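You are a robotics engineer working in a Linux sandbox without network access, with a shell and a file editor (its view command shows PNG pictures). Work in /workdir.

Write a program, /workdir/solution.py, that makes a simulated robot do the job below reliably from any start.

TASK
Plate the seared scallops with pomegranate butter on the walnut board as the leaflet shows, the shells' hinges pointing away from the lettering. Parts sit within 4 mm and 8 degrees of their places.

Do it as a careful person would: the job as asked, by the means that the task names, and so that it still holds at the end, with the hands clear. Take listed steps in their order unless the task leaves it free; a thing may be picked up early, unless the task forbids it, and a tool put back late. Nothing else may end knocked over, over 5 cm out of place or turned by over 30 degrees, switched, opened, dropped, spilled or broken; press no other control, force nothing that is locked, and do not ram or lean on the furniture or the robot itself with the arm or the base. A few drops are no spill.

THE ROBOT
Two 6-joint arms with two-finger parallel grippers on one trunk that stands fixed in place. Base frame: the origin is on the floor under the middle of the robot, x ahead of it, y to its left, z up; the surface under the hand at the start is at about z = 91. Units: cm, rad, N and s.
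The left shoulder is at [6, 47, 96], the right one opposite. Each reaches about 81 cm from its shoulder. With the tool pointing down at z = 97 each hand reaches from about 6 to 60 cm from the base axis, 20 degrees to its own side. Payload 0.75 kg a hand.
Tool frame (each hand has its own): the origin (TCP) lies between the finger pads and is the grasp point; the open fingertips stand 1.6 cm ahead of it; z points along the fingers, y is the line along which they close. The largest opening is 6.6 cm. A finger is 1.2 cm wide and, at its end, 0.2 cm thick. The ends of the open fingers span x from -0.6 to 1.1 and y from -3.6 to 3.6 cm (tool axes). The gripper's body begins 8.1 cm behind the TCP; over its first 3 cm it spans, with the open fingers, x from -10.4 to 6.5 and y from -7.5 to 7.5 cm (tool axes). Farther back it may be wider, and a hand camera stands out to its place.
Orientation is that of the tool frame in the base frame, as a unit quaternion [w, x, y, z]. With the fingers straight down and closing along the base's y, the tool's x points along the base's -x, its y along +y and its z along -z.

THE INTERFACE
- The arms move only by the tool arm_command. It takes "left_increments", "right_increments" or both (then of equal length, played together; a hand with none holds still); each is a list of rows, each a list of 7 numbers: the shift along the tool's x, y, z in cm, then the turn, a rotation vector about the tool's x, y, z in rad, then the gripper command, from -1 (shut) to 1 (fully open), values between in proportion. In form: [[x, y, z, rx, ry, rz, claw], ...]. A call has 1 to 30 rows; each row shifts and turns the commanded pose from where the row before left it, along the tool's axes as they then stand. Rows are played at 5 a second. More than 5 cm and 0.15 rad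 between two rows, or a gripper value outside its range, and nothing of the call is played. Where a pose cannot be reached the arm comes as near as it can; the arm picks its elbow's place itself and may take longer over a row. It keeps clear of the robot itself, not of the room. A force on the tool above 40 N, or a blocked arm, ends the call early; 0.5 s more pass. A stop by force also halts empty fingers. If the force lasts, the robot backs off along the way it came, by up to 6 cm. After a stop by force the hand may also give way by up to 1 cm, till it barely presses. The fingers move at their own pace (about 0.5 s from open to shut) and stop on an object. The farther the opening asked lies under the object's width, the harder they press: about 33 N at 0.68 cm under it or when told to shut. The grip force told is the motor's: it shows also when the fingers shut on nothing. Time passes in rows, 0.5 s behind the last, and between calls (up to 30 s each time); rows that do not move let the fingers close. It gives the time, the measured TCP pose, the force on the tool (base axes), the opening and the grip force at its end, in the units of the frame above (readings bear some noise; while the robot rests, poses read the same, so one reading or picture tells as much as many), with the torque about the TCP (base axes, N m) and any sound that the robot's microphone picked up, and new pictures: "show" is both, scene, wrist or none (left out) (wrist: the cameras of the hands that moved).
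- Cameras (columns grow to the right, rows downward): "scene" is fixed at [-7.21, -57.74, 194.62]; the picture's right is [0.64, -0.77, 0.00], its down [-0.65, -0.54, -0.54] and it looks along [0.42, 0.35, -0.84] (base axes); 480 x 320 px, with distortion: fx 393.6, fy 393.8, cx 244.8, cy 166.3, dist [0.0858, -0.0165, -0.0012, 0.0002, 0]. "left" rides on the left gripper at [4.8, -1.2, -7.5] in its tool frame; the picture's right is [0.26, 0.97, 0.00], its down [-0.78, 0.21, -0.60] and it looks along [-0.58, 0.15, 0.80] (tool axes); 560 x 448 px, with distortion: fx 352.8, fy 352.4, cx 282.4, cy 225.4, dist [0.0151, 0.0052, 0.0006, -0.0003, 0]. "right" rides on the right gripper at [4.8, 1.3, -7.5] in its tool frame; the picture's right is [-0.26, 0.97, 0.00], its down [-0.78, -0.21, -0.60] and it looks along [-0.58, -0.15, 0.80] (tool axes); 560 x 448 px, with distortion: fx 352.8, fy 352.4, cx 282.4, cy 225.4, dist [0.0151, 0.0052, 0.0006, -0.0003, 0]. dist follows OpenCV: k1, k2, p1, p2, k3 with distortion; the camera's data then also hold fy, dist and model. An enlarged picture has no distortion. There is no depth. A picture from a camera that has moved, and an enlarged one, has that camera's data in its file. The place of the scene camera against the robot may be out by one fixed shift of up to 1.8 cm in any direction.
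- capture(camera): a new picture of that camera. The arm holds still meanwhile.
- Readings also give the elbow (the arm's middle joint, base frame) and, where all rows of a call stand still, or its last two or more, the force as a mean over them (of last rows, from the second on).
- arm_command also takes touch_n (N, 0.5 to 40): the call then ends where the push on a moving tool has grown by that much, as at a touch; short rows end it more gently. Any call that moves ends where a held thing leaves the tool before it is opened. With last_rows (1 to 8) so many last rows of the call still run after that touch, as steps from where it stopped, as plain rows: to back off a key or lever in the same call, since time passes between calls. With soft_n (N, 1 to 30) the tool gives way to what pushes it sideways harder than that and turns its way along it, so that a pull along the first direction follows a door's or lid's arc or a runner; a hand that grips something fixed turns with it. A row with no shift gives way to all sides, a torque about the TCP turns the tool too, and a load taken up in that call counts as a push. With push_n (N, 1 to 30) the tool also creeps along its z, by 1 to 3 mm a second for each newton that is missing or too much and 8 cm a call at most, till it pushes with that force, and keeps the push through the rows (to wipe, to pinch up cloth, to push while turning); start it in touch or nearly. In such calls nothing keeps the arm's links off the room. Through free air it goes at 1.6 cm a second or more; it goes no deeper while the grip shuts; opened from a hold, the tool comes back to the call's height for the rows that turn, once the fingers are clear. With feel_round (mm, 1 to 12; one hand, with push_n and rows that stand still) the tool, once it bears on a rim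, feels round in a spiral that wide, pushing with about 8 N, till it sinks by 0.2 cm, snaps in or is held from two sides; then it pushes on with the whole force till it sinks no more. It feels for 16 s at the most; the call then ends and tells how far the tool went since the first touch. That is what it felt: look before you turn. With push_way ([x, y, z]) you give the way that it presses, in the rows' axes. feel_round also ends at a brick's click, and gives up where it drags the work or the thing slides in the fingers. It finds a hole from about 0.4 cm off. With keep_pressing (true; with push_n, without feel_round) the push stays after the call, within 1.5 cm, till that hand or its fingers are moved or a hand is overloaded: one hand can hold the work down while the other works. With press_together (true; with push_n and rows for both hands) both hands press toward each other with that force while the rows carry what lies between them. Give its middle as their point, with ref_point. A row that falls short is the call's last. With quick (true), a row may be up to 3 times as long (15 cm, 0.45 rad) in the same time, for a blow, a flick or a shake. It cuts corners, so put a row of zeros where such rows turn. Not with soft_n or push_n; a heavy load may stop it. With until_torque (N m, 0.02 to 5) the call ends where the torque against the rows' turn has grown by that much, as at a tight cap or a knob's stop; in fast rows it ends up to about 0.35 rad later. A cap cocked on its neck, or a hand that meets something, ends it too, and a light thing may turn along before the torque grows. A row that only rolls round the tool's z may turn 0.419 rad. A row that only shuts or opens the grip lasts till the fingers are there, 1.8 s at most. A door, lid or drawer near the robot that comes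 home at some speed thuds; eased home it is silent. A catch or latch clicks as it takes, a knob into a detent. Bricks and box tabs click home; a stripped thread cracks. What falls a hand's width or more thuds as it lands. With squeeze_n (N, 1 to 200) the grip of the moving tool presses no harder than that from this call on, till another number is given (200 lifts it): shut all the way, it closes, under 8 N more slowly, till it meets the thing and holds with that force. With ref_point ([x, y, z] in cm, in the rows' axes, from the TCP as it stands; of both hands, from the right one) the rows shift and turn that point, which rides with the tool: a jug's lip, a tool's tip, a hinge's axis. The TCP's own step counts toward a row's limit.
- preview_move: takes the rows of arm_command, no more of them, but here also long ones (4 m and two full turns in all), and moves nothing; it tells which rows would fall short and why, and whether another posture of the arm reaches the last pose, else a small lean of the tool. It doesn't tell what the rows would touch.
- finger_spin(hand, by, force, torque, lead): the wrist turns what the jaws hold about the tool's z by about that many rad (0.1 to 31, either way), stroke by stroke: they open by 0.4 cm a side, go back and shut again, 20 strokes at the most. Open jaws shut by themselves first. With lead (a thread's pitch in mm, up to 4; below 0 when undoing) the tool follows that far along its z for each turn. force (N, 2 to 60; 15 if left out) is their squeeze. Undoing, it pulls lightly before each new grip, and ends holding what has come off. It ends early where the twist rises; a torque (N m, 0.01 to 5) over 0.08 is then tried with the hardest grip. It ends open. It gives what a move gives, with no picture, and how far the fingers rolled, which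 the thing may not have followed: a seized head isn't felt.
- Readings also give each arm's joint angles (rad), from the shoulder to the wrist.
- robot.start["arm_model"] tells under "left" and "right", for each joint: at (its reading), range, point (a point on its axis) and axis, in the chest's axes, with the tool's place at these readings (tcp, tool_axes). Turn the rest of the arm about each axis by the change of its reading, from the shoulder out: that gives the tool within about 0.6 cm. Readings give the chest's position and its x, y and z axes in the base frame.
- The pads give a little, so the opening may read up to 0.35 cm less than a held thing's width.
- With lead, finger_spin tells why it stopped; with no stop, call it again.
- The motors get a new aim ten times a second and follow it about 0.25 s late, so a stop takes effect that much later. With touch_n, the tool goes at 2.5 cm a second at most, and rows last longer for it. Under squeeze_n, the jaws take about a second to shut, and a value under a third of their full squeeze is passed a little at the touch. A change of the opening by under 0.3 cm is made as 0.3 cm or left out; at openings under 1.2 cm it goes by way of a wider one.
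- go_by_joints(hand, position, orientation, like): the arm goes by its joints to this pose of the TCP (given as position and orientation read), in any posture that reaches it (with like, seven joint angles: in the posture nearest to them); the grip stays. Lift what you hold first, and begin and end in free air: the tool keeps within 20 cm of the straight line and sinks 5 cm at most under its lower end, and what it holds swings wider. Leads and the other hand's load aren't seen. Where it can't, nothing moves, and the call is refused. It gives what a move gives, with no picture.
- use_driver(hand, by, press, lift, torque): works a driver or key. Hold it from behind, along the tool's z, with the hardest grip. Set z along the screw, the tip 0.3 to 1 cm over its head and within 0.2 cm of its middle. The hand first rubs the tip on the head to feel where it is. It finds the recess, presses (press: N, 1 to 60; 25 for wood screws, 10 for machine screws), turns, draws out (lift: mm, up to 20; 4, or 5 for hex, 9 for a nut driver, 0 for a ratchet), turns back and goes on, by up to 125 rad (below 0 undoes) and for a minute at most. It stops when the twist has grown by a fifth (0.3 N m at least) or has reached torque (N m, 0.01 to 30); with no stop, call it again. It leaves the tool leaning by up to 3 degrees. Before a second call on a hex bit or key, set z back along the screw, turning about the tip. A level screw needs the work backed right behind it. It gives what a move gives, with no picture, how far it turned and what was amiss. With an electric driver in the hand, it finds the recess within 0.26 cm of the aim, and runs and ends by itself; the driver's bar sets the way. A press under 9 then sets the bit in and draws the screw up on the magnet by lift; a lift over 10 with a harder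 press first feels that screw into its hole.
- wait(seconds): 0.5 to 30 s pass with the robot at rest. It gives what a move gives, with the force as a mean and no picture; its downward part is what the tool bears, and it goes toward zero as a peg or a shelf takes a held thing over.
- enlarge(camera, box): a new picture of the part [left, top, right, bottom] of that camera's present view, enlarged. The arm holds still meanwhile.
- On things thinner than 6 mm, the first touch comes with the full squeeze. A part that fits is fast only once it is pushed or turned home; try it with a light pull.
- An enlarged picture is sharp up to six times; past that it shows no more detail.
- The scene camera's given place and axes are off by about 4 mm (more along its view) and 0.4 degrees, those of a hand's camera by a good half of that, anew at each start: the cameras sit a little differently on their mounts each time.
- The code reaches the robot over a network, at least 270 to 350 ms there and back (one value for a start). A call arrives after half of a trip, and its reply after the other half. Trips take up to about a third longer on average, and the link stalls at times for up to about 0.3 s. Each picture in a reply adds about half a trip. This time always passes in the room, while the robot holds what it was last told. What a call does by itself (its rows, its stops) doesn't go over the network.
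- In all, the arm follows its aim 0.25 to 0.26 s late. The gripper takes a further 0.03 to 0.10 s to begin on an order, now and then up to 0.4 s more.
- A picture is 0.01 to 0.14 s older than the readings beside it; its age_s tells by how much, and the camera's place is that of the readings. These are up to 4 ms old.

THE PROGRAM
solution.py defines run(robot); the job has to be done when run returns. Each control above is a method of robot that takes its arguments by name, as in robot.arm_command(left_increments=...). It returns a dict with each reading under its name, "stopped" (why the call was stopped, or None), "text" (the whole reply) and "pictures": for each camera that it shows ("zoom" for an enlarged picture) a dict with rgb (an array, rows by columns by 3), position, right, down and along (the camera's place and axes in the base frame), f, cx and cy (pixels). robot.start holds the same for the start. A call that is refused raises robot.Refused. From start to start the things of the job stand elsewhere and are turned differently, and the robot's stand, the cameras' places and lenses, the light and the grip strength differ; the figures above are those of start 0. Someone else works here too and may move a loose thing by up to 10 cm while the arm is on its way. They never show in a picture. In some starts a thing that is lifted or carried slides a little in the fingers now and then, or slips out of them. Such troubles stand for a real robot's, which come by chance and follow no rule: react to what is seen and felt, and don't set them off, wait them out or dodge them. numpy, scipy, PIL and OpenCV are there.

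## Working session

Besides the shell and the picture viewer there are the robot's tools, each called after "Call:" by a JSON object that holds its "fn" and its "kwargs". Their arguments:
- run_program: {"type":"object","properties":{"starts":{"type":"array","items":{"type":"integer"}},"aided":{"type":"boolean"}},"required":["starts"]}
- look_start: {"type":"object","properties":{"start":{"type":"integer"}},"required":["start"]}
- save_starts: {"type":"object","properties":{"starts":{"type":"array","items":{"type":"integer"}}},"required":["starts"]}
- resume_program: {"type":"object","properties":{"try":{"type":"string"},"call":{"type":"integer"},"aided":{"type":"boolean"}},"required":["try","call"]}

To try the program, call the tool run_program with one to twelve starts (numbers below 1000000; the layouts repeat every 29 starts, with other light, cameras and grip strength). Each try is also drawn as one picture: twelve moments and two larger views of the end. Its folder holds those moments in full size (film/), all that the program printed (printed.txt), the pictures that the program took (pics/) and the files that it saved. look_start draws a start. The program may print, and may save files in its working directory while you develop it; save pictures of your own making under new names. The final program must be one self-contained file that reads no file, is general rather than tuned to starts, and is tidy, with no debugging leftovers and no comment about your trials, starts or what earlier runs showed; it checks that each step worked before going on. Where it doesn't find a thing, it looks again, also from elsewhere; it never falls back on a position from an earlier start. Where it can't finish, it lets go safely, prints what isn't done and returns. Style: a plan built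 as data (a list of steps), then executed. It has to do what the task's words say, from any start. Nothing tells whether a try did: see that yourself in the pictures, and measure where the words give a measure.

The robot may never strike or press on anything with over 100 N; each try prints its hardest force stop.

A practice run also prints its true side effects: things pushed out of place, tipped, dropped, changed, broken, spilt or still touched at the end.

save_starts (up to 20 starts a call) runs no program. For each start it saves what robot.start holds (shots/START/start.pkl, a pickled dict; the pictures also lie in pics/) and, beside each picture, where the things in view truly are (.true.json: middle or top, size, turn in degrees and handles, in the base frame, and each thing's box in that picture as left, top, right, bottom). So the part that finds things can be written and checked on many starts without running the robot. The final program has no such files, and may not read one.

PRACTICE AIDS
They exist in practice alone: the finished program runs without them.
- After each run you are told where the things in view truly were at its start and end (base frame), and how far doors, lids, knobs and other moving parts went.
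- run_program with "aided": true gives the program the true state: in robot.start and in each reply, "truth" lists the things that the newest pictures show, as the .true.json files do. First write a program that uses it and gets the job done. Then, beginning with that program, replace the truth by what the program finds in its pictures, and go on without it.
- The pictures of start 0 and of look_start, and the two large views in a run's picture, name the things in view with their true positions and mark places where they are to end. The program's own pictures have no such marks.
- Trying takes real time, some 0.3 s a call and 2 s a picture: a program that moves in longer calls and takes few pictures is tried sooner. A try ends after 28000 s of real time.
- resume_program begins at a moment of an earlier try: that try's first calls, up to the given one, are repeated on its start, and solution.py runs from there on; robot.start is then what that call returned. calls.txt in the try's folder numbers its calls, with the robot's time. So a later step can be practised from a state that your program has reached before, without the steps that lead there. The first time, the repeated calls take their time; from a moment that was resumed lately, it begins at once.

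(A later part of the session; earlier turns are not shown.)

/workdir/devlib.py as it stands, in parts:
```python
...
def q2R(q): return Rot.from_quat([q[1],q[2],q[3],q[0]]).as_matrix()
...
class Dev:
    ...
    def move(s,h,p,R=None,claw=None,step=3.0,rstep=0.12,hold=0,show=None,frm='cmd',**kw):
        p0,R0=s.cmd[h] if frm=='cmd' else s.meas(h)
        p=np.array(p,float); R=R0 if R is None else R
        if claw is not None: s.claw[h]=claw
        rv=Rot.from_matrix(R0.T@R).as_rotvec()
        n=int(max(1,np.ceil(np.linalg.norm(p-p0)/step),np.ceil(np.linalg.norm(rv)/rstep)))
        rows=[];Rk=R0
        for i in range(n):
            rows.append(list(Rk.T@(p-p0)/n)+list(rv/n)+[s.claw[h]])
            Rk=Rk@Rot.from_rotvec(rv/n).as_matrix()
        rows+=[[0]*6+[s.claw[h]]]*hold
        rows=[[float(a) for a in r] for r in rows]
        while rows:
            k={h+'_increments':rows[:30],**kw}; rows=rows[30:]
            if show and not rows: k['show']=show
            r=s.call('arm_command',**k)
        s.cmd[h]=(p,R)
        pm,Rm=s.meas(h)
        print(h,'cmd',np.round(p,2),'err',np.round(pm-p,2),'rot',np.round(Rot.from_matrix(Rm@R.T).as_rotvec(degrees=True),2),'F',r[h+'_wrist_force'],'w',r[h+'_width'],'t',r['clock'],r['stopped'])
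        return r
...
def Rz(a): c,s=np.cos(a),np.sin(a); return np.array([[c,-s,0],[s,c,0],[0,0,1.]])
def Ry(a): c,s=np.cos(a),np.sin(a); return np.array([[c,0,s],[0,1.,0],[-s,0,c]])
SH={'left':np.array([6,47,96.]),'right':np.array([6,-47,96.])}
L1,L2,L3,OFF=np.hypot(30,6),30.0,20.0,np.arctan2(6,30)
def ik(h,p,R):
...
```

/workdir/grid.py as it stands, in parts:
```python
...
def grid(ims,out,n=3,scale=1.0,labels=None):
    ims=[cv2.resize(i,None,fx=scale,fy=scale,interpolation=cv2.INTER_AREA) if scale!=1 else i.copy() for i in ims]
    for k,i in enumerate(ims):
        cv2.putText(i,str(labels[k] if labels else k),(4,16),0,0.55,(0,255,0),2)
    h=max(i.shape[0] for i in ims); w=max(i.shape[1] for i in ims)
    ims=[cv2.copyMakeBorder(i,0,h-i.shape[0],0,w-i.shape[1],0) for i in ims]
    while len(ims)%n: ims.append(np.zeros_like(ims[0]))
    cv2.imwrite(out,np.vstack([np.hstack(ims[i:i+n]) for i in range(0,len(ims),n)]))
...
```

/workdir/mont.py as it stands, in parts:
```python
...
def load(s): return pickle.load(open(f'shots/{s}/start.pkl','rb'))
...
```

```bash
cd /workdir; cat > sfm.py <<'EOF'
from devlib import *
from scipy.optimize import least_squares
from scipy.sparse import lil_matrix
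import sys
np.set_printoptions(precision=2,suppress=True,linewidth=200)
def Kd(p): return np.array([[p['f'],0,p['cx']],[0,p.get('fy',p['f']),p['cy']],[0,0,1.]]),np.array(p.get('dist',np.zeros(5)),float)
def pose(p):
    R=np.array([p['right'],p['down'],p['along']]).T; u,_,v=np.linalg.svd(R); return np.array(p['position'],float),u@v
def proj(p,C,R,X):
    K,d=Kd(p); Y=(X-C)@R; z=np.maximum(Y[...,2],1e-3); x=Y[...,0]/z; y=Y[...,1]/z
    x=np.clip(x,-3,3);y=np.clip(y,-3,3)
    r2=x*x+y*y; g=1+d[0]*r2+d[1]*r2*r2
    return np.stack([K[0,0]*(x*g+2*d[2]*x*y+d[3]*(r2+2*x*x))+K[0,2],K[1,1]*(y*g+d[2]*(r2+2*y*y)+2*d[3]*x*y)+K[1,2]],-1)
def ortho(p,C,R,z,x0,x1,y0,y1,res,img=None):
    xs=np.arange(x0,x1,res); ys=np.arange(y0,y1,res)
    X=np.stack(np.broadcast_arrays(xs[:,None],ys[None,:],z),-1)
    uv=proj(p,C,R,X).astype(np.float32)
    return cv2.remap(p['rgb'] if img is None else img,uv[...,0],uv[...,1],cv2.INTER_LINEAR),X
def views(run):
    L=pickle.load(open(f'{run}/log.pkl','rb')); V=[]
    for n,k,r in L:
        for h in('left','right'):
            if h in r.get('pictures',{}): V.append(dict(h=h,p=r['pictures'][h],r=r))
    return V
if __name__=='__main__':
    run=sys.argv[1]; V=views(run); T=[]
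    for v in V:
        for t in v['r']['truth']:
            if 'size' in t and not any(o['centre']==t['centre'] for o in T): T.append(t)
    B=[t for t in T if 'board' in t['name']][0]; bx=B['centre'][0]
    fm={}
    for h in('left','right'):
        S=np.array([v['p']['rgb'].max(2) for v in V if v['h']==h]); m=np.percentile(S,85,axis=0)<95
        fm[h]=255*(cv2.dilate(m.astype(np.uint8),np.ones((9,9)))==0).astype(np.uint8); cv2.imwrite(f'view/fm_{h}.png',fm[h])
    sift=cv2.SIFT_create(3000,contrastThreshold=0.015); res=0.06
    for v in V:
        C,R=pose(v['p']); v['C'],v['R']=C,R
        im,X=ortho(v['p'],C,R,91,bx-24,bx+6,-35,75,res); m,_=ortho(v['p'],C,R,91,bx-24,bx+6,-35,75,res,fm[v['h']])
        m=(m>250)&((X[...,2]-C[2])**2>0.16*((X-C)**2).sum(-1))
        for t in T:
            q=(X-t['centre'])@Rz(np.radians(t['yaw'])); m&=~((abs(q[...,0])<t['size'][0]/2+1.2)&(abs(q[...,1])<t['size'][1]/2+1.2))
        m=cv2.erode(m.astype(np.uint8),np.ones((7,7)))
        kp,de=sift.detectAndCompute(cv2.cvtColor(im,cv2.COLOR_RGB2GRAY),m)
        P=np.array([[bx-24+k.pt[1]*res,-35+k.pt[0]*res,91] for k in kp]).reshape(-1,3)
        v['P']=P; v['de']=de; Y=(P-C)@R; v['ray']=Y/Y[:,2:]
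    bf=cv2.BFMatcher(); M=[]
    for i,a in enumerate(V):
        for j in range(i):
            b=V[j]
            if len(a['P'])<15 or len(b['P'])<15: continue
            near=(np.linalg.norm(a['P'][:,None,:2]-b['P'][None,:,:2],axis=2)<4).astype(np.uint8)
            if near.any(1).sum()<15: continue
            g=np.array([(m[0].queryIdx,m[0].trainIdx) for m in bf.knnMatch(a['de'],b['de'],2,mask=near) if len(m)==2 and m[0].distance<0.7*m[1].distance])
            if len(g)<14: continue
            H,inl=cv2.findHomography(a['P'][g[:,0],:2],b['P'][g[:,1],:2],cv2.RANSAC,0.08)
            if H is None or inl.sum()<14: continue
            g=g[inl.ravel()>0]; g=g[np.random.permutation(len(g))[:40]]
            M.append((i,j,a['ray'][g[:,0]],b['ray'][g[:,1]]))
    print(len(V),len(M),[len(v['P']) for v in V])
    I=np.concatenate([[m[0]]*len(m[2]) for m in M]);J=np.concatenate([[m[1]]*len(m[2]) for m in M])
    A=np.vstack([m[2] for m in M]);Bq=np.vstack([m[3] for m in M])
    C0=np.array([v['C'] for v in V]);R0=np.array([v['R'] for v in V]);n=len(V)
    TCP=np.array([v['r'][v['h']+'_position'] for v in V])
    def poses(x):
        x=x.reshape(n,6); D=Rot.from_rotvec(x[:,3:]).as_matrix()
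        return TCP+x[:,:3]+np.einsum('nij,nj->ni',D,C0-TCP),D@R0
    def hit(C,R,r):
        d=np.einsum('nij,nj->ni',R,r); return (C+d*((91-C[:,2])/d[:,2])[:,None])[:,:2]
    def f(x):
        C,R=poses(x)
        return np.concatenate([((hit(C[I],R[I],A)-hit(C[J],R[J],Bq))/0.03).ravel(),(x.reshape(n,6)/[.5,.5,.5,.1,.1,.1]).ravel()])
    S=lil_matrix((2*len(I)+6*n,6*n),dtype=int)
    for c in range(6):
        for e in range(2):
            S[2*np.arange(len(I))+e,6*I+c]=1;S[2*np.arange(len(I))+e,6*J+c]=1
    S[2*len(I)+np.arange(6*n),np.arange(6*n)]=1
    from scipy.optimize._numdiff import approx_derivative,group_columns
    import scipy.sparse as sp
    G=group_columns(S); x=np.zeros(6*n)
    for it in range(15):
        r=f(x); Jm=sp.csr_matrix(approx_derivative(f,x,method='2-point',sparsity=(S,G)))
        w=np.ones(len(r)); k=2*len(I); sc=max(1.5,40*0.5**it); w[:k]=1/(1+(r[:k]/sc)**2)
        H=(Jm.T@sp.diags(w)@Jm).toarray(); dx=-np.linalg.solve(H,Jm.T@(w*r))
        # keep the overall scale (the planar residual shrinks with it)
        x+=dx
    print('rms',np.sqrt(np.median(r[:k]**2))*0.03)
    C,R=poses(x); sd=np.sqrt(np.diag(np.linalg.inv(H))).reshape(n,6); x=x.reshape(n,6)
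    for i,v in enumerate(V):
        v['Ct'],v['Rt'],v['n'],v['x']=C[i],R[i],int((I==i).sum()+(J==i).sum()),x[i]
        Rt=q2R(v['r'][v['h']+'_orientation'])
        if i%3==0: print(i,v['h'][0],v['n'],x[i,:3],np.degrees(x[i,3:]),'tool',np.degrees(Rt.T@x[i,3:]),np.array(v['r'][v['h']+'_joint angles'])[[0,1,3,4,5,6]])
        for k in('P','de','ray'): del v[k]
    pickle.dump((V,T,fm,M),open(f'{run}/sfm.pkl','wb'))
EOF
time python3 sfm.py runs/006_start0
```

```text
92 1400 [390, 349, 1111, 548, 854, 454, 181, 563, 551, 476, 116, 240, 410, 80, 494, 351, 163, 620, 1296, 342, 400, 516, 814, 307, 1062, 1023, 715, 536, 673, 733, 846, 544, 460, 169, 803, 558, 580, 225, 246, 368, 471, 509, 210, 989, 513, 1108, 531, 297, 355, 312, 334, 210, 70, 332, 175, 78, 208, 385, 96, 176, 266, 103, 212, 333, 69, 274, 69, 311, 210, 48, 239, 133, 351, 43, 210, 112, 78, 157, 264, 648, 345, 134, 313, 317, 287, 129, 117, 137, 169, 435, 144, 175]
rms 0.011077052258337522
0 l 1033 [ 0.71  0.22 -2.11] [ 0.06  0.69 -1.25] tool [-0.07  0.67  1.26] [1.07 0.5  0.64 0.   2.03 1.07]
3 l 1373 [-0.1  -2.36 -1.16] [-1.1   0.21 -0.44] tool [ 1.12 -0.12  0.42] [ 0.19 -0.15  1.92  0.03  1.35 -0.12]
6 l 350 [ 0.27 -0.42 -1.35] [-0.25  0.76 -0.64] tool [0.77 0.17 0.65] [ 0.96  0.34  1.26  0.    1.55 -0.08]
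9 l 1063 [ 0.21 -1.81 -2.21] [-0.45  0.5  -1.03] tool [ 0.68 -0.36  0.96] [ 0.75 -0.14  1.39  0.06  1.8  -0.62]
12 l 1421 [-0.43 -2.46 -1.71] [-1.03 -0.07 -0.85] tool [ 0.84 -0.77  0.7 ] [ 0.16 -0.07  1.48  0.14  1.57 -0.62]
15 l 1153 [-0.68 -3.01 -1.36] [-1.34 -0.05 -0.68] tool [ 0.98 -0.91  0.69] [-0.03  0.08  1.53  0.01  1.54 -0.75]
18 l 1512 [-0.07 -1.86 -2.2 ] [-1.45  0.17 -0.94] tool [0.85 0.82 1.27] [ 0.2  -0.05  1.35  0.23  2.09  0.77]
21 l 1502 [-0.01 -1.59 -1.61] [-0.47  0.5  -0.71] tool [0.66 0.46 0.57] [ 0.51 -0.2   1.74 -0.08  1.38  0.41]
24 l 1433 [-0.28 -1.83 -2.12] [-0.99  0.39 -1.08] tool [0.76 0.74 1.08] [ 0.26 -0.03  1.3   0.01  1.88  0.66]
27 l 1493 [-0.37 -1.93 -1.94] [-1.05  0.45 -1.  ] tool [ 1.05 -0.25  1.08] [ 0.38  0.11  1.23 -0.01  1.87 -0.25]
30 l 1237 [ 0.22 -3.17 -1.21] [-1.12 -0.44 -0.48] tool [ 0.92 -0.87  0.27] [-0.22 -0.39  2.05  0.17  1.29 -0.69]
33 l 254 [ 0.55 -0.23 -1.28] [ 0.07  0.57 -0.51] tool [0.48 0.43 0.42] [ 1.03  0.23  1.44 -0.03  1.27  0.18]
36 l 1413 [-0.2  -2.   -1.36] [-0.96  0.34 -0.58] tool [1.03 0.25 0.5 ] [ 0.28 -0.11  1.77  0.    1.41  0.17]
39 l 1134 [-0.91 -1.57 -1.3 ] [-0.61  0.66 -0.56] tool [0.29 0.89 0.49] [ 0.3   0.06  1.59 -0.23  1.3   0.94]
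42 l 415 [ 0.54 -0.12 -1.35] [-0.11  0.81 -0.65] tool [0.64 0.48 0.67] [1.04 0.39 1.19 0.01 1.59 0.23]
45 l 1253 [ 0.15 -2.62 -1.47] [-1.68 -0.06 -0.49] tool [1.46 0.34 0.91] [-0.02 -0.22  1.91  0.08  1.72  0.21]
48 r 1387 [ 0.1   1.89 -1.41] [ 0.19 -3.   -1.14] tool [ 2.41 -0.11  2.11] [ 1.06  0.53  0.81 -0.21  2.11 -0.62]
51 r 1043 [ 0.35  1.67 -0.93] [ 0.16 -2.42 -0.84] tool [ 1.35 -2.01  0.85] [ 1.02  0.34  1.25 -0.    1.55  0.36]
54 r 822 [-0.09  1.67 -1.45] [-0.37 -2.44 -1.56] tool [ 0.44 -2.42  1.59] [0.86 0.49 0.8  0.04 1.89 0.81]
57 r 1032 [ 0.6   1.77 -1.75] [ 0.12 -2.47 -1.66] tool [ 1.34 -1.96  1.8 ] [1.04 0.32 0.94 0.03 1.97 0.35]
60 r 919 [ 0.53  1.43 -0.89] [ 0.74 -2.28 -0.83] tool [ 0.07 -2.39  0.85] [ 1.15  0.32  1.21 -0.13  1.51  0.86]
63 r 1210 [ 0.34  1.65 -1.37] [-1.05 -2.37 -1.08] tool [-0.06 -2.57  1.14] [0.84 0.27 1.32 0.26 1.67 1.17]
66 r 231 [-0.34  1.66 -0.66] [ 0.14 -1.92 -0.83] tool [ 1.28 -1.58  0.51] [ 0.94  0.43  1.15 -0.08  1.28  0.27]
69 r 69 [-0.74  2.02 -1.1 ] [-0.53 -1.76 -1.27] tool [ 2.03 -0.27  0.9 ] [ 0.72  0.51  0.91  0.07  1.54 -0.4 ]
72 r 1393 [ 0.17  1.77 -1.55] [ 0.15 -2.05 -1.58] tool [ 2.01 -0.97  1.34] [ 0.97  0.31  0.97  0.03  1.74 -0.19]
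75 r 819 [-0.31  1.92 -1.27] [-0.09 -1.89 -1.25] tool [ 1.51 -1.4   0.94] [ 0.81  0.36  1.01 -0.03  1.55  0.13]
78 r 961 [ 0.54  1.83 -1.09] [-0.06 -2.68 -0.82] tool [ 1.85 -1.74  1.19] [1.03 0.33 1.29 0.03 1.71 0.19]
81 r 821 [-0.07  1.56 -0.93] [ 0.28 -2.57 -0.9 ] tool [ 0.11 -2.57  0.92] [ 0.96  0.41  1.09 -0.13  1.54  0.86]
84 r 1167 [ 0.15  2.06 -1.16] [-0.33 -2.75 -0.94] tool [ 2.37 -0.94  1.43] [ 0.92  0.36  1.17 -0.04  1.8  -0.18]
87 r 645 [-0.19  1.26 -1.17] [-0.13 -2.49 -1.54] tool [-0.41 -2.46  1.54] [0.94 0.66 0.64 0.02 1.86 1.14]
90 r 928 [ 0.12  1.76 -1.23] [ 0.29 -2.26 -1.14] tool [ 1.   -2.14  0.96] [ 0.96  0.27  1.16 -0.1   1.54  0.48]
real	1m12.218s
user	1m12.555s
sys	0m3.307s
```

```bash
cd /workdir; cat > ba2.py <<'EOF'
from sfm import *
import scipy.sparse as sp
from scipy.optimize._numdiff import approx_derivative,group_columns
def solve(run):
    V,T,fm,M=pickle.load(open(f'{run}/sfm.pkl','rb'))
    I=np.concatenate([[m[0]]*len(m[2]) for m in M]);J=np.concatenate([[m[1]]*len(m[2]) for m in M])
    A=np.vstack([m[2] for m in M]);Bq=np.vstack([m[3] for m in M])
    C0=np.array([v['C'] for v in V]);R0=np.array([v['R'] for v in V]);n=len(V)
    TCP=np.array([v['r'][v['h']+'_position'] for v in V])
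    def poses(x):
        x=x.reshape(n,6); D=Rot.from_rotvec(x[:,3:]).as_matrix()
        return TCP+x[:,:3]+np.einsum('nij,nj->ni',D,C0-TCP),D@R0
    def hit(C,R,r):
        d=np.einsum('nij,nj->ni',R,r); return (C+d*((91-C[:,2])/d[:,2])[:,None])[:,:2]
    def f(x):
        C,R=poses(x); sc=(C[I,2]+C[J,2]-182)[:,None]/2*0.0012
        return np.concatenate([((hit(C[I],R[I],A)-hit(C[J],R[J],Bq))/sc).ravel(),(x.reshape(n,6)/[.5,.5,.5,.1,.1,.1]).ravel()])
    S=lil_matrix((2*len(I)+6*n,6*n),dtype=int)
    for c in range(6):
        for e in range(2):
            S[2*np.arange(len(I))+e,6*I+c]=1;S[2*np.arange(len(I))+e,6*J+c]=1
    S[2*len(I)+np.arange(6*n),np.arange(6*n)]=1
    G=group_columns(S); x=np.concatenate([v['x'] for v in V])
    for it in range(8):
        r=f(x); Jm=sp.csr_matrix(approx_derivative(f,x,method='2-point',sparsity=(S,G)))
        w=np.ones(len(r)); k=2*len(I); w[:k]=1/(1+(r[:k]/1.5)**2)
        H=(Jm.T@sp.diags(w)@Jm).toarray(); x-=np.linalg.solve(H,Jm.T@(w*r))
    print('rms',np.sqrt(np.median(r[:k]**2)))
    C,R=poses(x); x=x.reshape(n,6)
    for i,v in enumerate(V): v['Ct'],v['Rt'],v['x']=C[i],R[i],x[i]
    pickle.dump((V,T,fm,M),open(f'{run}/sfm2.pkl','wb'))
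    return V,T,fm
def mosaic(V,fm,z,x0,x1,y0,y1,res,minc=0.6):
    ims=[]
    for v in V:
        if v['n']<200: continue
        im,X=ortho(v['p'],v['Ct'],v['Rt'],z,x0,x1,y0,y1,res); m,_=ortho(v['p'],v['Ct'],v['Rt'],z,x0,x1,y0,y1,res,fm[v['h']])
        m=(m>250)&((X[...,2]-v['Ct'][2])**2>minc**2*((X-v['Ct'])**2).sum(-1))
        if m.any(): ims.append(np.where(m[...,None],im,np.nan).astype(np.float16))
    return np.nan_to_num(np.nanmedian(np.array(ims),axis=0)).astype(np.uint8)
if __name__=='__main__':
    V,T,fm=solve(sys.argv[1])
    for v in V[::4]: print(v['h'][0],v['n'],v['x'][:3],np.degrees(v['x'][3:]))
    im=mosaic(V,fm,93,26,58,-28,62,0.06)
    cv2.imwrite('view/a.png',im[::-1,::-1,::-1])
EOF
time python3 ba2.py runs/006_start0 2>&1 | grep -v -i warn
```

```text
real	0m34.773s
user	0m18.120s
sys	0m10.833s
```

View /workdir/view/a.png

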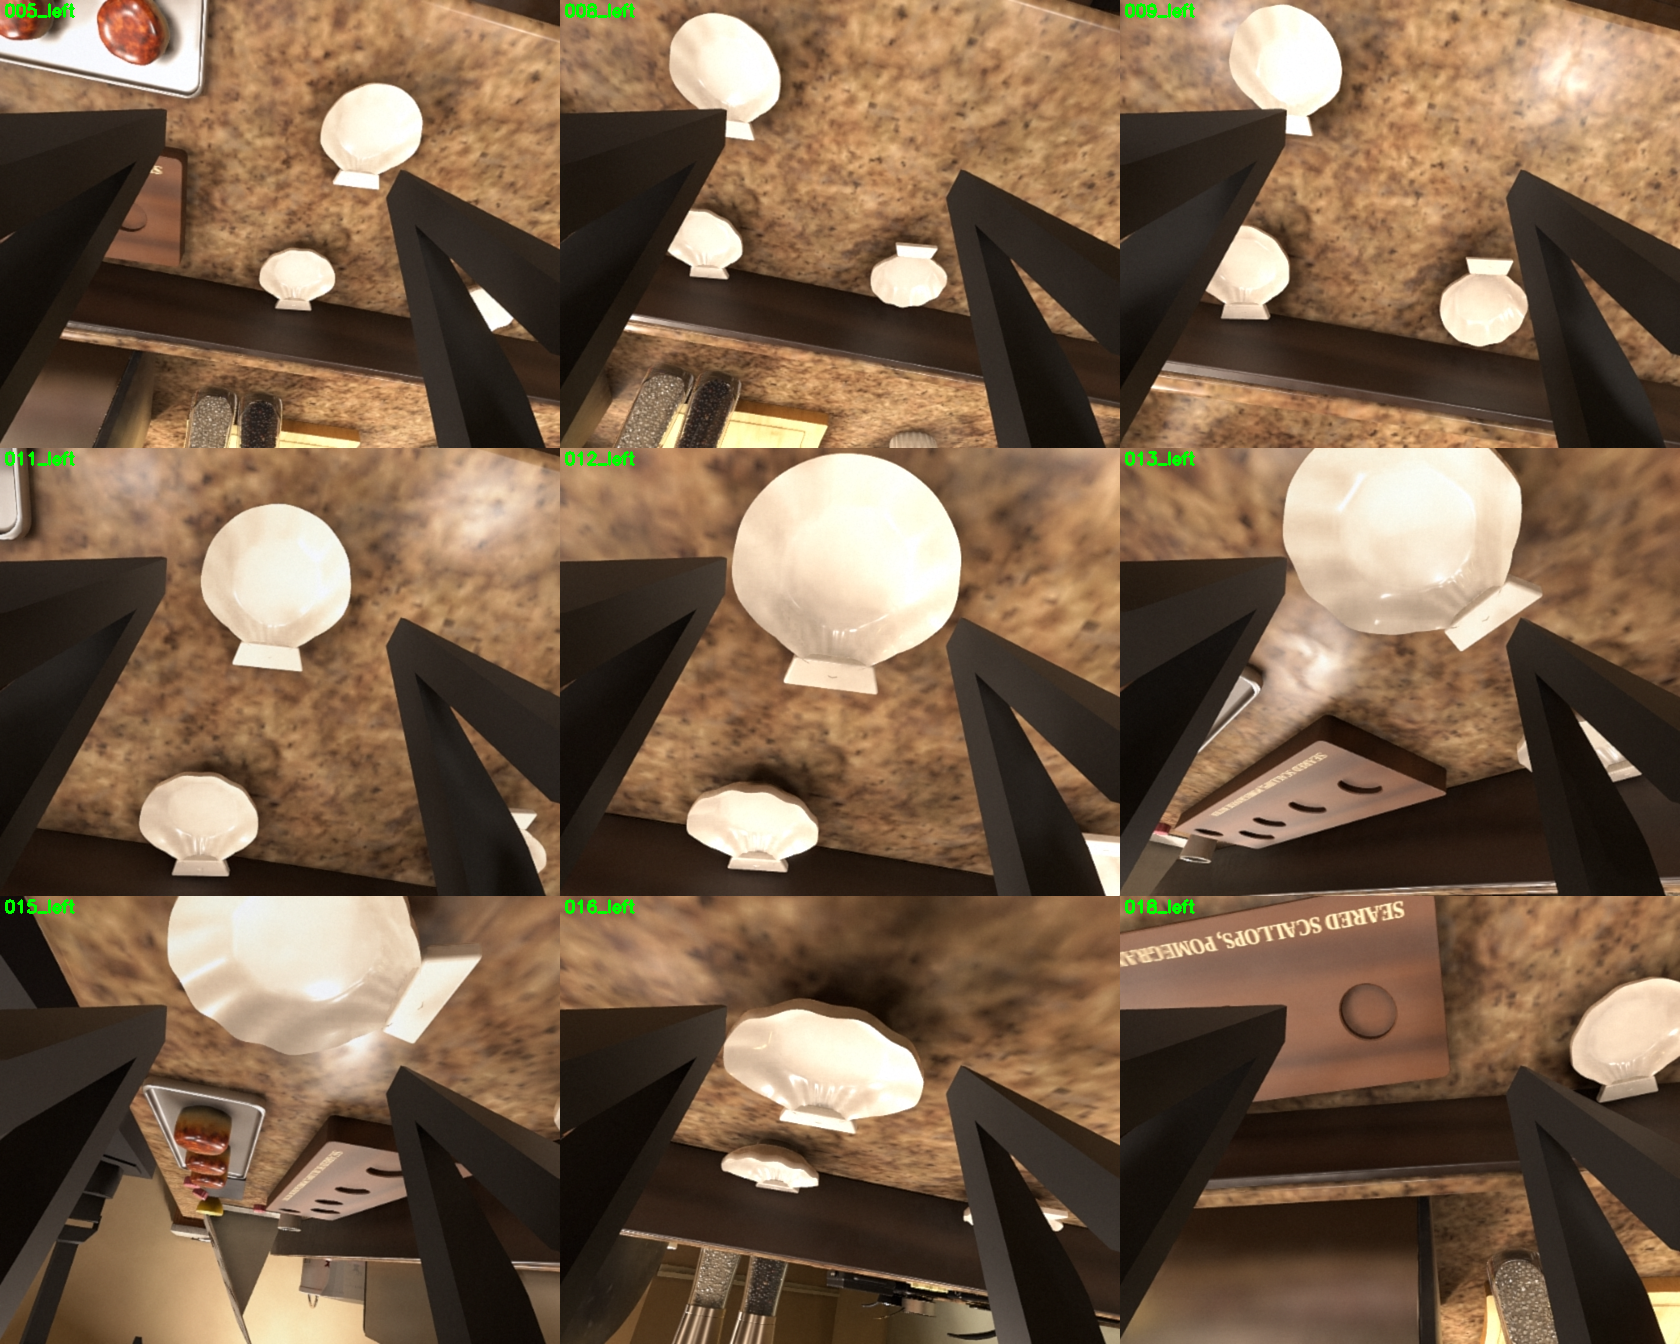

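```bash
cd /workdir; python3 - <<'EOF'
s=open('ba2.py').read()
s=s.replace("    ims=[]\n","    acc=0;ws=1e-6\n").replace("        if m.any(): ims.append(np.where(m[...,None],im,np.nan).astype(np.float16))","        w=(m*((X[...,2]-v['Ct'][2])**2/((X-v['Ct'])**2).sum(-1))**4)[...,None]; acc=acc+w*im; ws=ws+w").replace("np.nan_to_num(np.nanmedian(np.array(ims),axis=0)).astype","(acc/ws).astype")
open('ba2.py','w').write(s)
EOF
time python3 ba2.py runs/006_start0 2>&1 | grep -v -i warn
```

```text
rms 0.4212782495964738
l 1033 [ 0.25 -0.19 -0.09] [ 0.05  0.69 -1.24]
l 1603 [-0.04 -0.43  0.06] [-0.71  0.23 -1.04]
l 1275 [-0.02 -0.14  0.05] [-0.55  0.33 -1.  ]
l 1421 [ 0.   -0.28  0.18] [-1.03 -0.06 -0.83]
l 252 [ 0.11 -0.28  0.13] [-0.64  0.4  -0.94]
l 1328 [-0.02 -0.27  0.04] [-1.1   0.48 -0.66]
l 1433 [ 0.01 -0.12  0.1 ] [-0.98  0.38 -1.06]
l 1558 [ 0.02 -0.3   0.04] [-0.88  0.49 -0.93]
l 1196 [ 0.05 -0.38 -0.06] [-0.3   0.69 -0.91]
l 1413 [-0.01 -0.16  0.04] [-0.96  0.34 -0.56]
l 1421 [ 0.09 -0.08  0.07] [-1.46  0.47 -0.67]
l 1335 [ 0.08 -0.11 -0.04] [-0.34  0.75 -0.79]
r 1387 [-0.    0.26  0.36] [ 0.19 -2.97 -1.13]
r 260 [-0.06  0.05  0.34] [-0.35 -1.66 -0.59]
r 803 [0.03 0.26 0.45] [ 0.36 -2.54 -0.8 ]
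r 919 [-0.11  0.31  0.51] [ 0.74 -2.27 -0.82]
r 360 [-0.29  0.32  0.45] [ 0.59 -2.44 -0.83]
r 910 [-0.13  0.17  0.48] [ 0.58 -1.99 -0.7 ]
r 1393 [0.02 0.08 0.38] [ 0.15 -2.04 -1.57]
r 329 [-0.09  0.29  0.41] [-0.33 -1.8  -0.89]
r 1137 [0.08 0.32 0.16] [-0.62 -2.04 -2.18]
r 1167 [0.09 0.2  0.31] [-0.34 -2.72 -0.93]
r 841 [ 0.01 -0.05  0.29] [-0.22 -1.69 -0.89]
real	0m20.406s
user	0m18.175s
sys	0m2.146s
```

View /workdir/view/a.png

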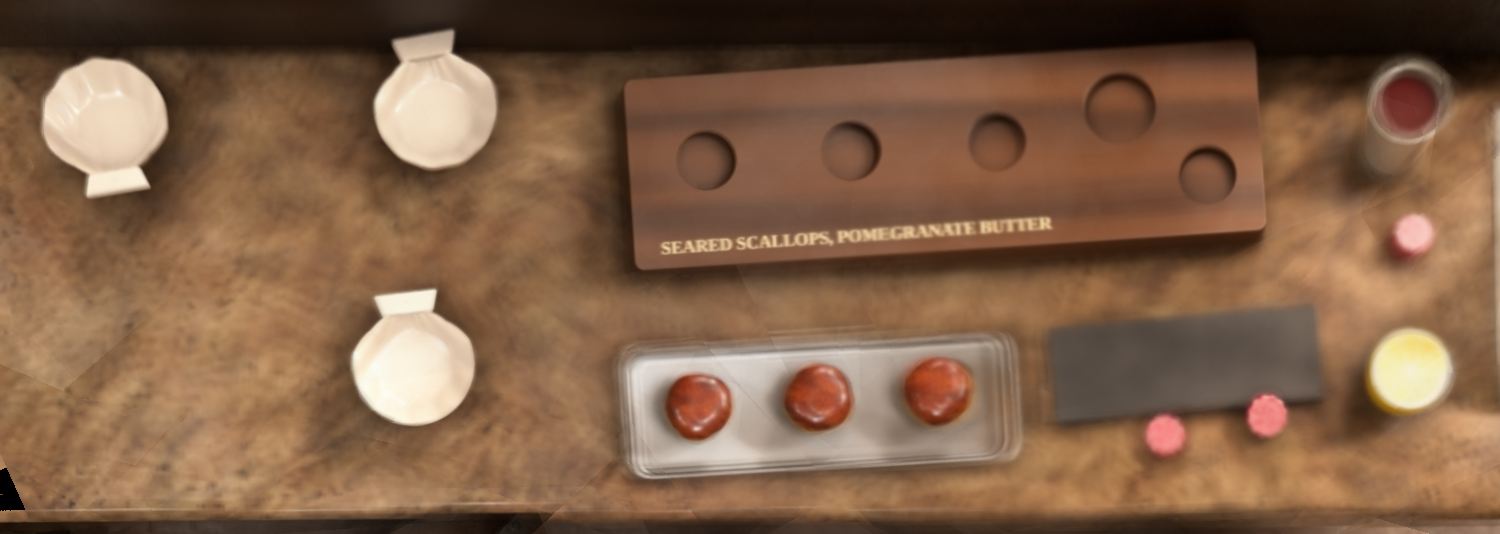

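```bash
cd /workdir; cat > errm.py <<'EOF'
from sfm import *
def frames(h,q):
    A=Rz(q[0]); e=SH[h]+A@Ry(q[1]+OFF)@[0,0,L1]; F=A@Ry(q[1]+q[2]); w=e+F@[0,0,L2]
    G=F@Rz(q[3]); R=G@Ry(q[4])@Rz(q[5])
    ax=np.array([[0,0,1],A[:,1],A[:,1],F[:,2],G[:,1],R[:,2]]); pt=np.array([SH[h],SH[h],e,w,w,w])
    return ax,pt,w+L3*R[:,2],R,e,w
def jq(h,r):
    q=np.array(r[h+'_joint angles'])[[0,1,3,4,5,6]]
    return q*([-1,1,1,-1,1,-1] if h=='left' else 1)
if __name__=='__main__':
  V,T,fm,M=pickle.load(open(sys.argv[1]+'/sfm2.pkl','rb'))
  for h in('left','right'):
    W=[v for v in V if v['h']==h]
    rows=[];ys=[];prev=None;names=None
    for v in W:
        q=jq(h,v['r']); ax,pt,p,R,e,w=frames(h,q)
        sg=np.zeros(6) if prev is None else np.sign(q-prev); prev=q
        if v['n']<500: continue
        Jc=np.vstack([np.cross(ax,p-pt).T,ax.T])
        g=np.array([0,0,-1.])
        tq=lambda j,c: ax[j]@np.cross(c-pt[j],g)/30
        cols={}
        for j in range(6): cols[f'o{j}']=Jc[:,j]
        for j in range(3):
            cols[f'b{j}']=np.eye(6)[j]*50
            cols[f'cp{j}']=np.r_[R[:,j]*50,0,0,0]
            cols[f'cr{j}']=np.r_[0,0,0,R[:,j]]
        for j in range(2): a=np.eye(3)[j]; cols[f'br{j}']=np.r_[np.cross(a,p-SH[h]),a]
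        hand=w+R@[-1,0,8]
        cols['g1']=Jc[:,1]*(tq(1,hand)*1.2+tq(1,e)*1.0+tq(1,(e+w)/2)*.8)
        cols['g2']=Jc[:,2]*(tq(2,hand)*1.2+tq(2,(e+w)/2)*.8)
        for j in (3,4): cols[f'g{j}']=Jc[:,j]*tq(j,hand); cols[f'gx{j}']=Jc[:,j]*(ax[j]@np.cross(R[:,0],g))
        for j in range(6): cols[f's{j}']=Jc[:,j]*sg[j]
        for j in range(6): cols[f'k{j}']=Jc[:,j]*q[j]
        for j in range(6): cols[f'c{j}']=Jc[:,j]*np.cos(2*q[j]); cols[f'd{j}']=Jc[:,j]*np.sin(2*q[j])
        names=list(cols); rows.append(np.array(list(cols.values())).T); ys.append(v['x'])
    A=np.array(rows); y=np.array(ys); wt=np.array([1,1,1,20,20,20.])
    print(h,len(y),'sd',y.std(0)*[1,1,1,57.3,57.3,57.3])
    for sel in(['o','b','cp','cr'],['o','b','cp','cr','g'],['o','b','cp','cr','g','s'],['o','b','cp','cr','g','s','k'],['o','b','c','g','s','k','d']):
        k=[i for i,n in enumerate(names) if any(n.startswith(s) for s in sel)]
        Aw=(A[:,:,k]*wt[None,:,None]).reshape(-1,len(k)); c=np.linalg.solve(Aw.T@Aw+np.eye(len(k))*1.0,Aw.T@(y*wt).ravel())
        res=y-A[:,:,k]@c
        print(sel,res.std(0)*[10,10,10,57.3,57.3,57.3]); 
        if len(sel)==6: print({names[i]:round(float(np.degrees(a)),2) for i,a in zip(k,c)})
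EOF
python3 errm.py runs/006_start0
```

```text
left 39 sd [0.07 0.14 0.06 0.41 0.31 0.23]
['o', 'b', 'cp', 'cr'] [0.17 0.18 0.15 0.03 0.03 0.02]
['o', 'b', 'cp', 'cr', 'g'] [0.17 0.18 0.15 0.03 0.03 0.02]
['o', 'b', 'cp', 'cr', 'g', 's'] [0.17 0.17 0.14 0.03 0.03 0.02]
{'o0': 0.82, 'o1': 0.37, 'o2': 0.36, 'o3': -1.28, 'o4': -0.2, 'o5': 0.75, 'b0': -0.08, 'cp0': -0.23, 'cr0': -0.06, 'b1': -0.33, 'cp1': 0.08, 'cr1': -0.06, 'b2': 0.15, 'cp2': -0.06, 'cr2': 0.75, 'br0': -0.06, 'br1': -0.61, 'g1': 0.01, 'g2': 0.1, 'g3': -0.31, 'gx3': -0.03, 'g4': -0.27, 'gx4': -0.03, 's0': -0.0, 's1': 0.0, 's2': 0.01, 's3': 0.0, 's4': -0.0, 's5': -0.0}
['o', 'b', 'cp', 'cr', 'g', 's', 'k'] [0.13 0.16 0.11 0.03 0.03 0.02]
['o', 'b', 'c', 'g', 's', 'k', 'd'] [0.13 0.15 0.11 0.03 0.03 0.02]
right 38 sd [0.11 0.1  0.12 0.52 0.32 0.36]
['o', 'b', 'cp', 'cr'] [0.18 0.16 0.18 0.04 0.05 0.02]
['o', 'b', 'cp', 'cr', 'g'] [0.18 0.16 0.18 0.04 0.05 0.02]
['o', 'b', 'cp', 'cr', 'g', 's'] [0.18 0.14 0.18 0.03 0.05 0.02]
{'o0': 1.17, 'o1': -0.2, 'o2': -0.06, 'o3': -2.27, 'o4': -1.17, 'o5': 1.04, 'b0': -0.06, 'cp0': 0.09, 'cr0': -0.1, 'b1': -0.28, 'cp1': 0.08, 'cr1': -0.22, 'b2': 0.03, 'cp2': -0.39, 'cr2': 1.04, 'br0': -0.21, 'br1': 0.42, 'g1': -0.02, 'g2': -0.06, 'g3': 0.24, 'gx3': -0.05, 'g4': 0.18, 'gx4': -0.06, 's0': -0.01, 's1': 0.01, 's2': 0.0, 's3': 0.01, 's4': 0.01, 's5': -0.0}
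['o', 'b', 'cp', 'cr', 'g', 's', 'k'] [0.17 0.14 0.18 0.03 0.05 0.02]
['o', 'b', 'c', 'g', 's', 'k', 'd'] [0.17 0.14 0.17 0.03 0.05 0.02]
```

```bash
cd /workdir; cat > fric.py <<'EOF'
from errm import *
import matplotlib; matplotlib.use('Agg'); import matplotlib.pyplot as plt
L=pickle.load(open(sys.argv[1]+'/log.pkl','rb'))
fig,ax=plt.subplots(2,6,figsize=(18,6))
for a,h in zip(ax,('left','right')):
    p=np.array(L[0][2][h+'_position']);R=q2R(L[0][2][h+'_orientation']); D=[]
    for n,k,r in L[1:]:
        if h+'_increments' not in k: continue
        qs=[ik(h,p,R)[0]]
        for row in k[h+'_increments']:
            p=p+R@row[:3]; R=R@Rot.from_rotvec(row[3:6]).as_matrix()
            if any(row[:6]): qs.append(ik(h,p,R)[0])
        if qs[-1] is None or qs[-2] is None: continue
        qm=ik(h,r[h+'_position'],q2R(r[h+'_orientation']))[0]
        D.append((qs[-1]-qs[-2],qm-qs[-1],qm))
    D=np.array(D)
    for j in range(6):
        a[j].scatter(np.degrees(D[:,0,j]),np.degrees(D[:,1,j]),c=np.arange(len(D))); a[j].grid(); a[j].set_title(f'{h} {j}')
plt.tight_layout(); plt.savefig('view/a.png',dpi=80)
EOF
python3 fric.py runs/006_start0
```

```text
Traceback (most recent call last):
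  File "/workdir/fric.py", line 2, in <module>
    import matplotlib; matplotlib.use('Agg'); import matplotlib.pyplot as plt
    ^^^^^^^^^^^^^^^^^
ModuleNotFoundError: No module named 'matplotlib'
```

View /workdir/view/a.png

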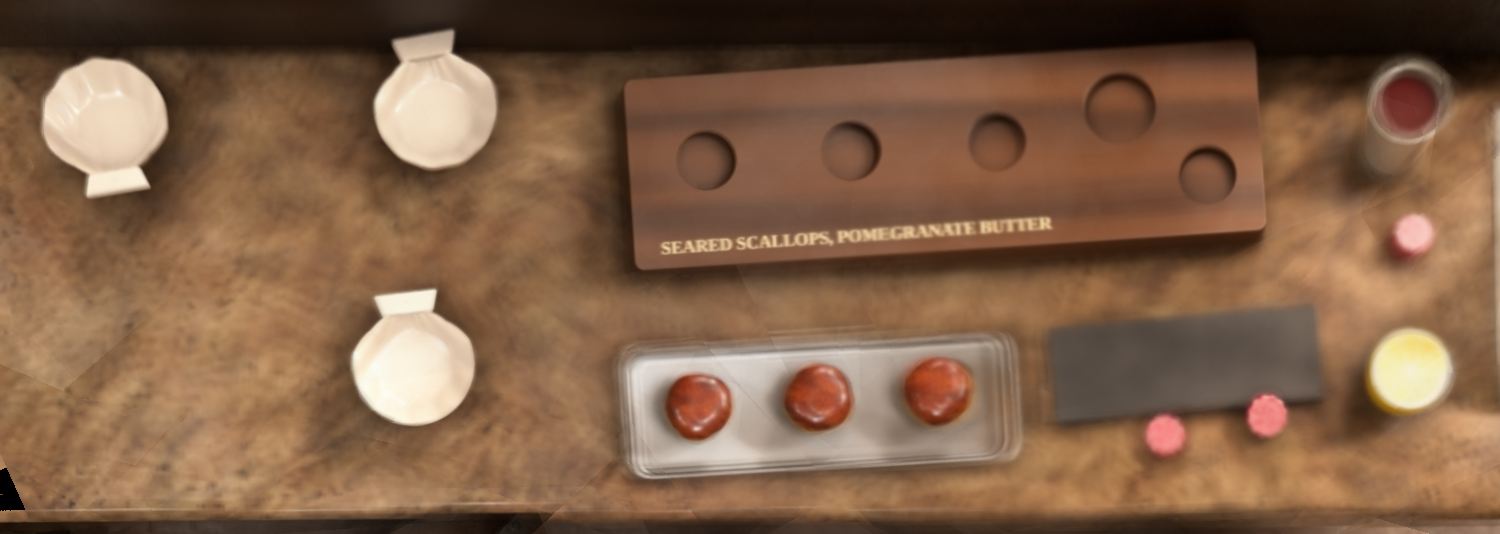

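```bash
cd /workdir; cat > fric.py <<'EOF'
from errm import *
L=pickle.load(open(sys.argv[1]+'/log.pkl','rb'))
for h in ('left','right'):
    p=np.array(L[0][2][h+'_position']);R=q2R(L[0][2][h+'_orientation']); D=[]
    for n,k,r in L[1:]:
        if h+'_increments' not in k: continue
        qs=[ik(h,p,R)[0]]
        for row in k[h+'_increments']:
            p=p+R@row[:3]; R=R@Rot.from_rotvec(row[3:6]).as_matrix()
            if any(row[:6]): qs.append(ik(h,p,R)[0])
        if qs[-1] is None or qs[-2] is None: continue
        qm=ik(h,r[h+'_position'],q2R(r[h+'_orientation']))[0]
        D.append((qs[-1]-qs[-2],qm-qs[-1],qm))
    D=np.degrees(np.array(D))
    for j in range(6):
        o=np.argsort(D[:,0,j])[::2]
        print(h,j,' '.join(f'{D[i,0,j]:.1f}:{D[i,1,j]:.2f}' for i in o))
EOF
python3 fric.py runs/006_start0
```

```text
left 0 -4.6:0.89 -3.7:0.87 -3.0:-0.07 -2.8:0.49 -2.5:0.51 -2.4:1.41 -2.2:-0.12 -2.2:0.23 -1.9:0.69 -1.8:0.63 -1.4:0.42 -1.4:0.87 -0.8:0.36 -0.3:0.96 0.3:1.23 1.7:0.35 2.2:0.51 3.0:0.56 3.6:0.11 4.6:0.47 4.8:1.07 6.1:0.77 6.9:1.06
left 1 -5.5:0.98 -3.1:0.68 -2.4:0.42 -1.5:0.54 -1.4:-0.31 -0.8:0.54 -0.5:0.51 -0.1:1.07 0.1:-0.36 0.3:-0.37 0.8:-0.32 0.9:-0.13 1.4:-0.31 1.7:-0.00 2.3:-0.28 2.6:-0.34 2.7:-1.05 2.7:-0.62 3.0:-0.42 3.8:-0.55 4.3:-0.64 5.7:-0.97 7.5:-0.44
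left 2 -13.0:-0.16 -9.2:0.62 -7.1:0.79 -6.5:1.11 -5.1:1.37 -4.7:0.22 -4.1:1.78 -3.6:1.45 -3.2:0.65 -2.1:0.62 -1.1:0.90 -0.9:0.78 -0.6:0.34 -0.3:0.54 -0.2:0.94 -0.1:0.09 0.1:-0.20 0.6:-0.24 1.3:-0.52 1.7:0.35 2.4:0.15 3.7:-0.31 5.4:-0.40
left 3 -3.2:-0.22 -1.9:-0.16 -1.4:0.25 -1.1:-0.07 -0.6:-1.30 -0.5:-0.51 -0.3:-0.24 -0.2:-0.53 -0.2:-0.87 -0.1:-0.65 0.0:-1.12 0.1:-1.05 0.2:-0.51 0.3:-1.26 0.4:-0.95 0.5:-0.56 0.6:-0.81 0.7:-1.14 0.9:-0.24 0.9:-1.04 1.2:-1.01 1.6:-0.38 1.8:-0.60
left 4 -6.4:0.11 -4.7:0.17 -2.8:0.38 -2.5:-0.14 -2.0:-0.15 -1.9:0.09 -1.2:0.22 -1.1:-0.09 -0.7:-0.39 -0.2:0.22 0.4:-0.25 0.6:-0.28 0.9:-0.28 1.3:-0.47 1.6:-0.57 1.9:-0.70 2.4:-0.31 2.6:-0.59 3.0:-0.78 3.6:-0.61 4.5:-0.93 4.6:-0.35 6.0:0.24
left 5 -8.5:1.13 -6.7:0.86 -4.4:0.08 -4.0:0.38 -4.0:1.21 -2.6:0.94 -2.1:0.94 -1.4:0.47 -1.2:0.16 -0.8:0.84 -0.4:0.94 0.1:0.88 0.3:0.98 1.1:1.04 1.3:1.50 1.5:0.51 1.9:0.58 3.2:0.29 4.1:0.02 5.4:1.52 6.3:0.98 6.8:0.20 8.5:0.83
right 0 -4.0:-0.01 -2.6:-0.05 -2.2:0.19 -1.6:0.21 -1.2:0.45 -1.1:0.11 -0.9:0.28 -0.8:0.18 -0.6:0.02 -0.5:0.11 -0.3:0.38 -0.1:0.19 0.0:-0.01 0.1:0.07 0.4:-0.02 0.8:0.07 0.8:0.09 0.9:0.51 1.0:0.03 1.2:0.06 1.5:0.03 2.3:0.22 3.1:-0.01
right 1 -3.6:0.86 -2.1:1.13 -1.8:1.23 -1.5:1.34 -1.4:1.18 -1.3:1.27 -0.8:1.50 -0.5:1.18 0.1:0.70 0.3:-0.21 0.3:1.55 0.4:0.61 0.6:0.08 0.7:0.16 1.6:0.17 2.2:-0.25 2.3:-0.44 2.5:-0.30 2.8:-0.21 3.4:-0.24 3.8:0.02 4.3:-0.25 5.3:0.17
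right 2 -9.9:-0.49 -7.9:-0.36 -6.5:-0.28 -6.0:0.03 -5.1:0.55 -3.7:0.11 -3.4:-0.55 -2.5:0.45 -1.6:-0.54 -1.5:0.38 -0.9:0.21 -0.7:0.15 -0.1:-0.08 0.3:-0.29 0.7:-0.66 1.0:-0.57 1.2:-0.93 1.3:-0.15 1.3:-0.55 1.9:-0.77 2.3:-0.35 3.4:-0.47 3.8:-0.14
right 3 -3.6:0.07 -3.4:-0.07 -1.6:-0.10 -1.3:-0.12 -1.2:-0.02 -0.8:-0.35 -0.6:0.04 -0.3:-0.39 -0.1:-0.56 -0.0:-0.70 0.1:-0.27 0.4:-0.14 0.5:-0.44 0.7:-0.04 0.7:-0.27 0.9:-0.17 0.9:-0.49 1.2:-0.39 1.3:-0.47 1.5:-0.20 1.5:-0.41 1.8:-0.80 2.2:-0.35
right 4 -6.5:0.18 -3.6:-0.03 -3.2:0.30 -3.0:0.97 -2.8:0.23 -1.7:0.42 -0.8:0.20 -0.7:0.26 -0.6:0.32 -0.4:0.18 -0.3:0.18 0.5:-0.00 0.6:0.16 1.1:0.50 1.6:0.55 2.2:-0.27 2.4:0.29 2.6:-0.09 3.2:-0.30 4.0:-0.12 4.1:-0.25 4.4:0.17 6.6:0.28
right 5 -10.0:0.06 -7.2:-0.00 -7.0:-0.12 -6.8:0.10 -6.4:0.28 -5.1:0.35 -5.0:0.06 -4.4:0.17 -4.3:0.58 -3.7:0.04 -2.7:0.25 -2.0:0.32 -1.4:-0.31 0.8:-0.42 1.2:0.05 3.2:-0.24 5.0:-0.24 5.5:-0.24 5.7:-0.26 5.9:-0.20 6.0:-0.43 7.3:-0.40 7.5:-0.17
```

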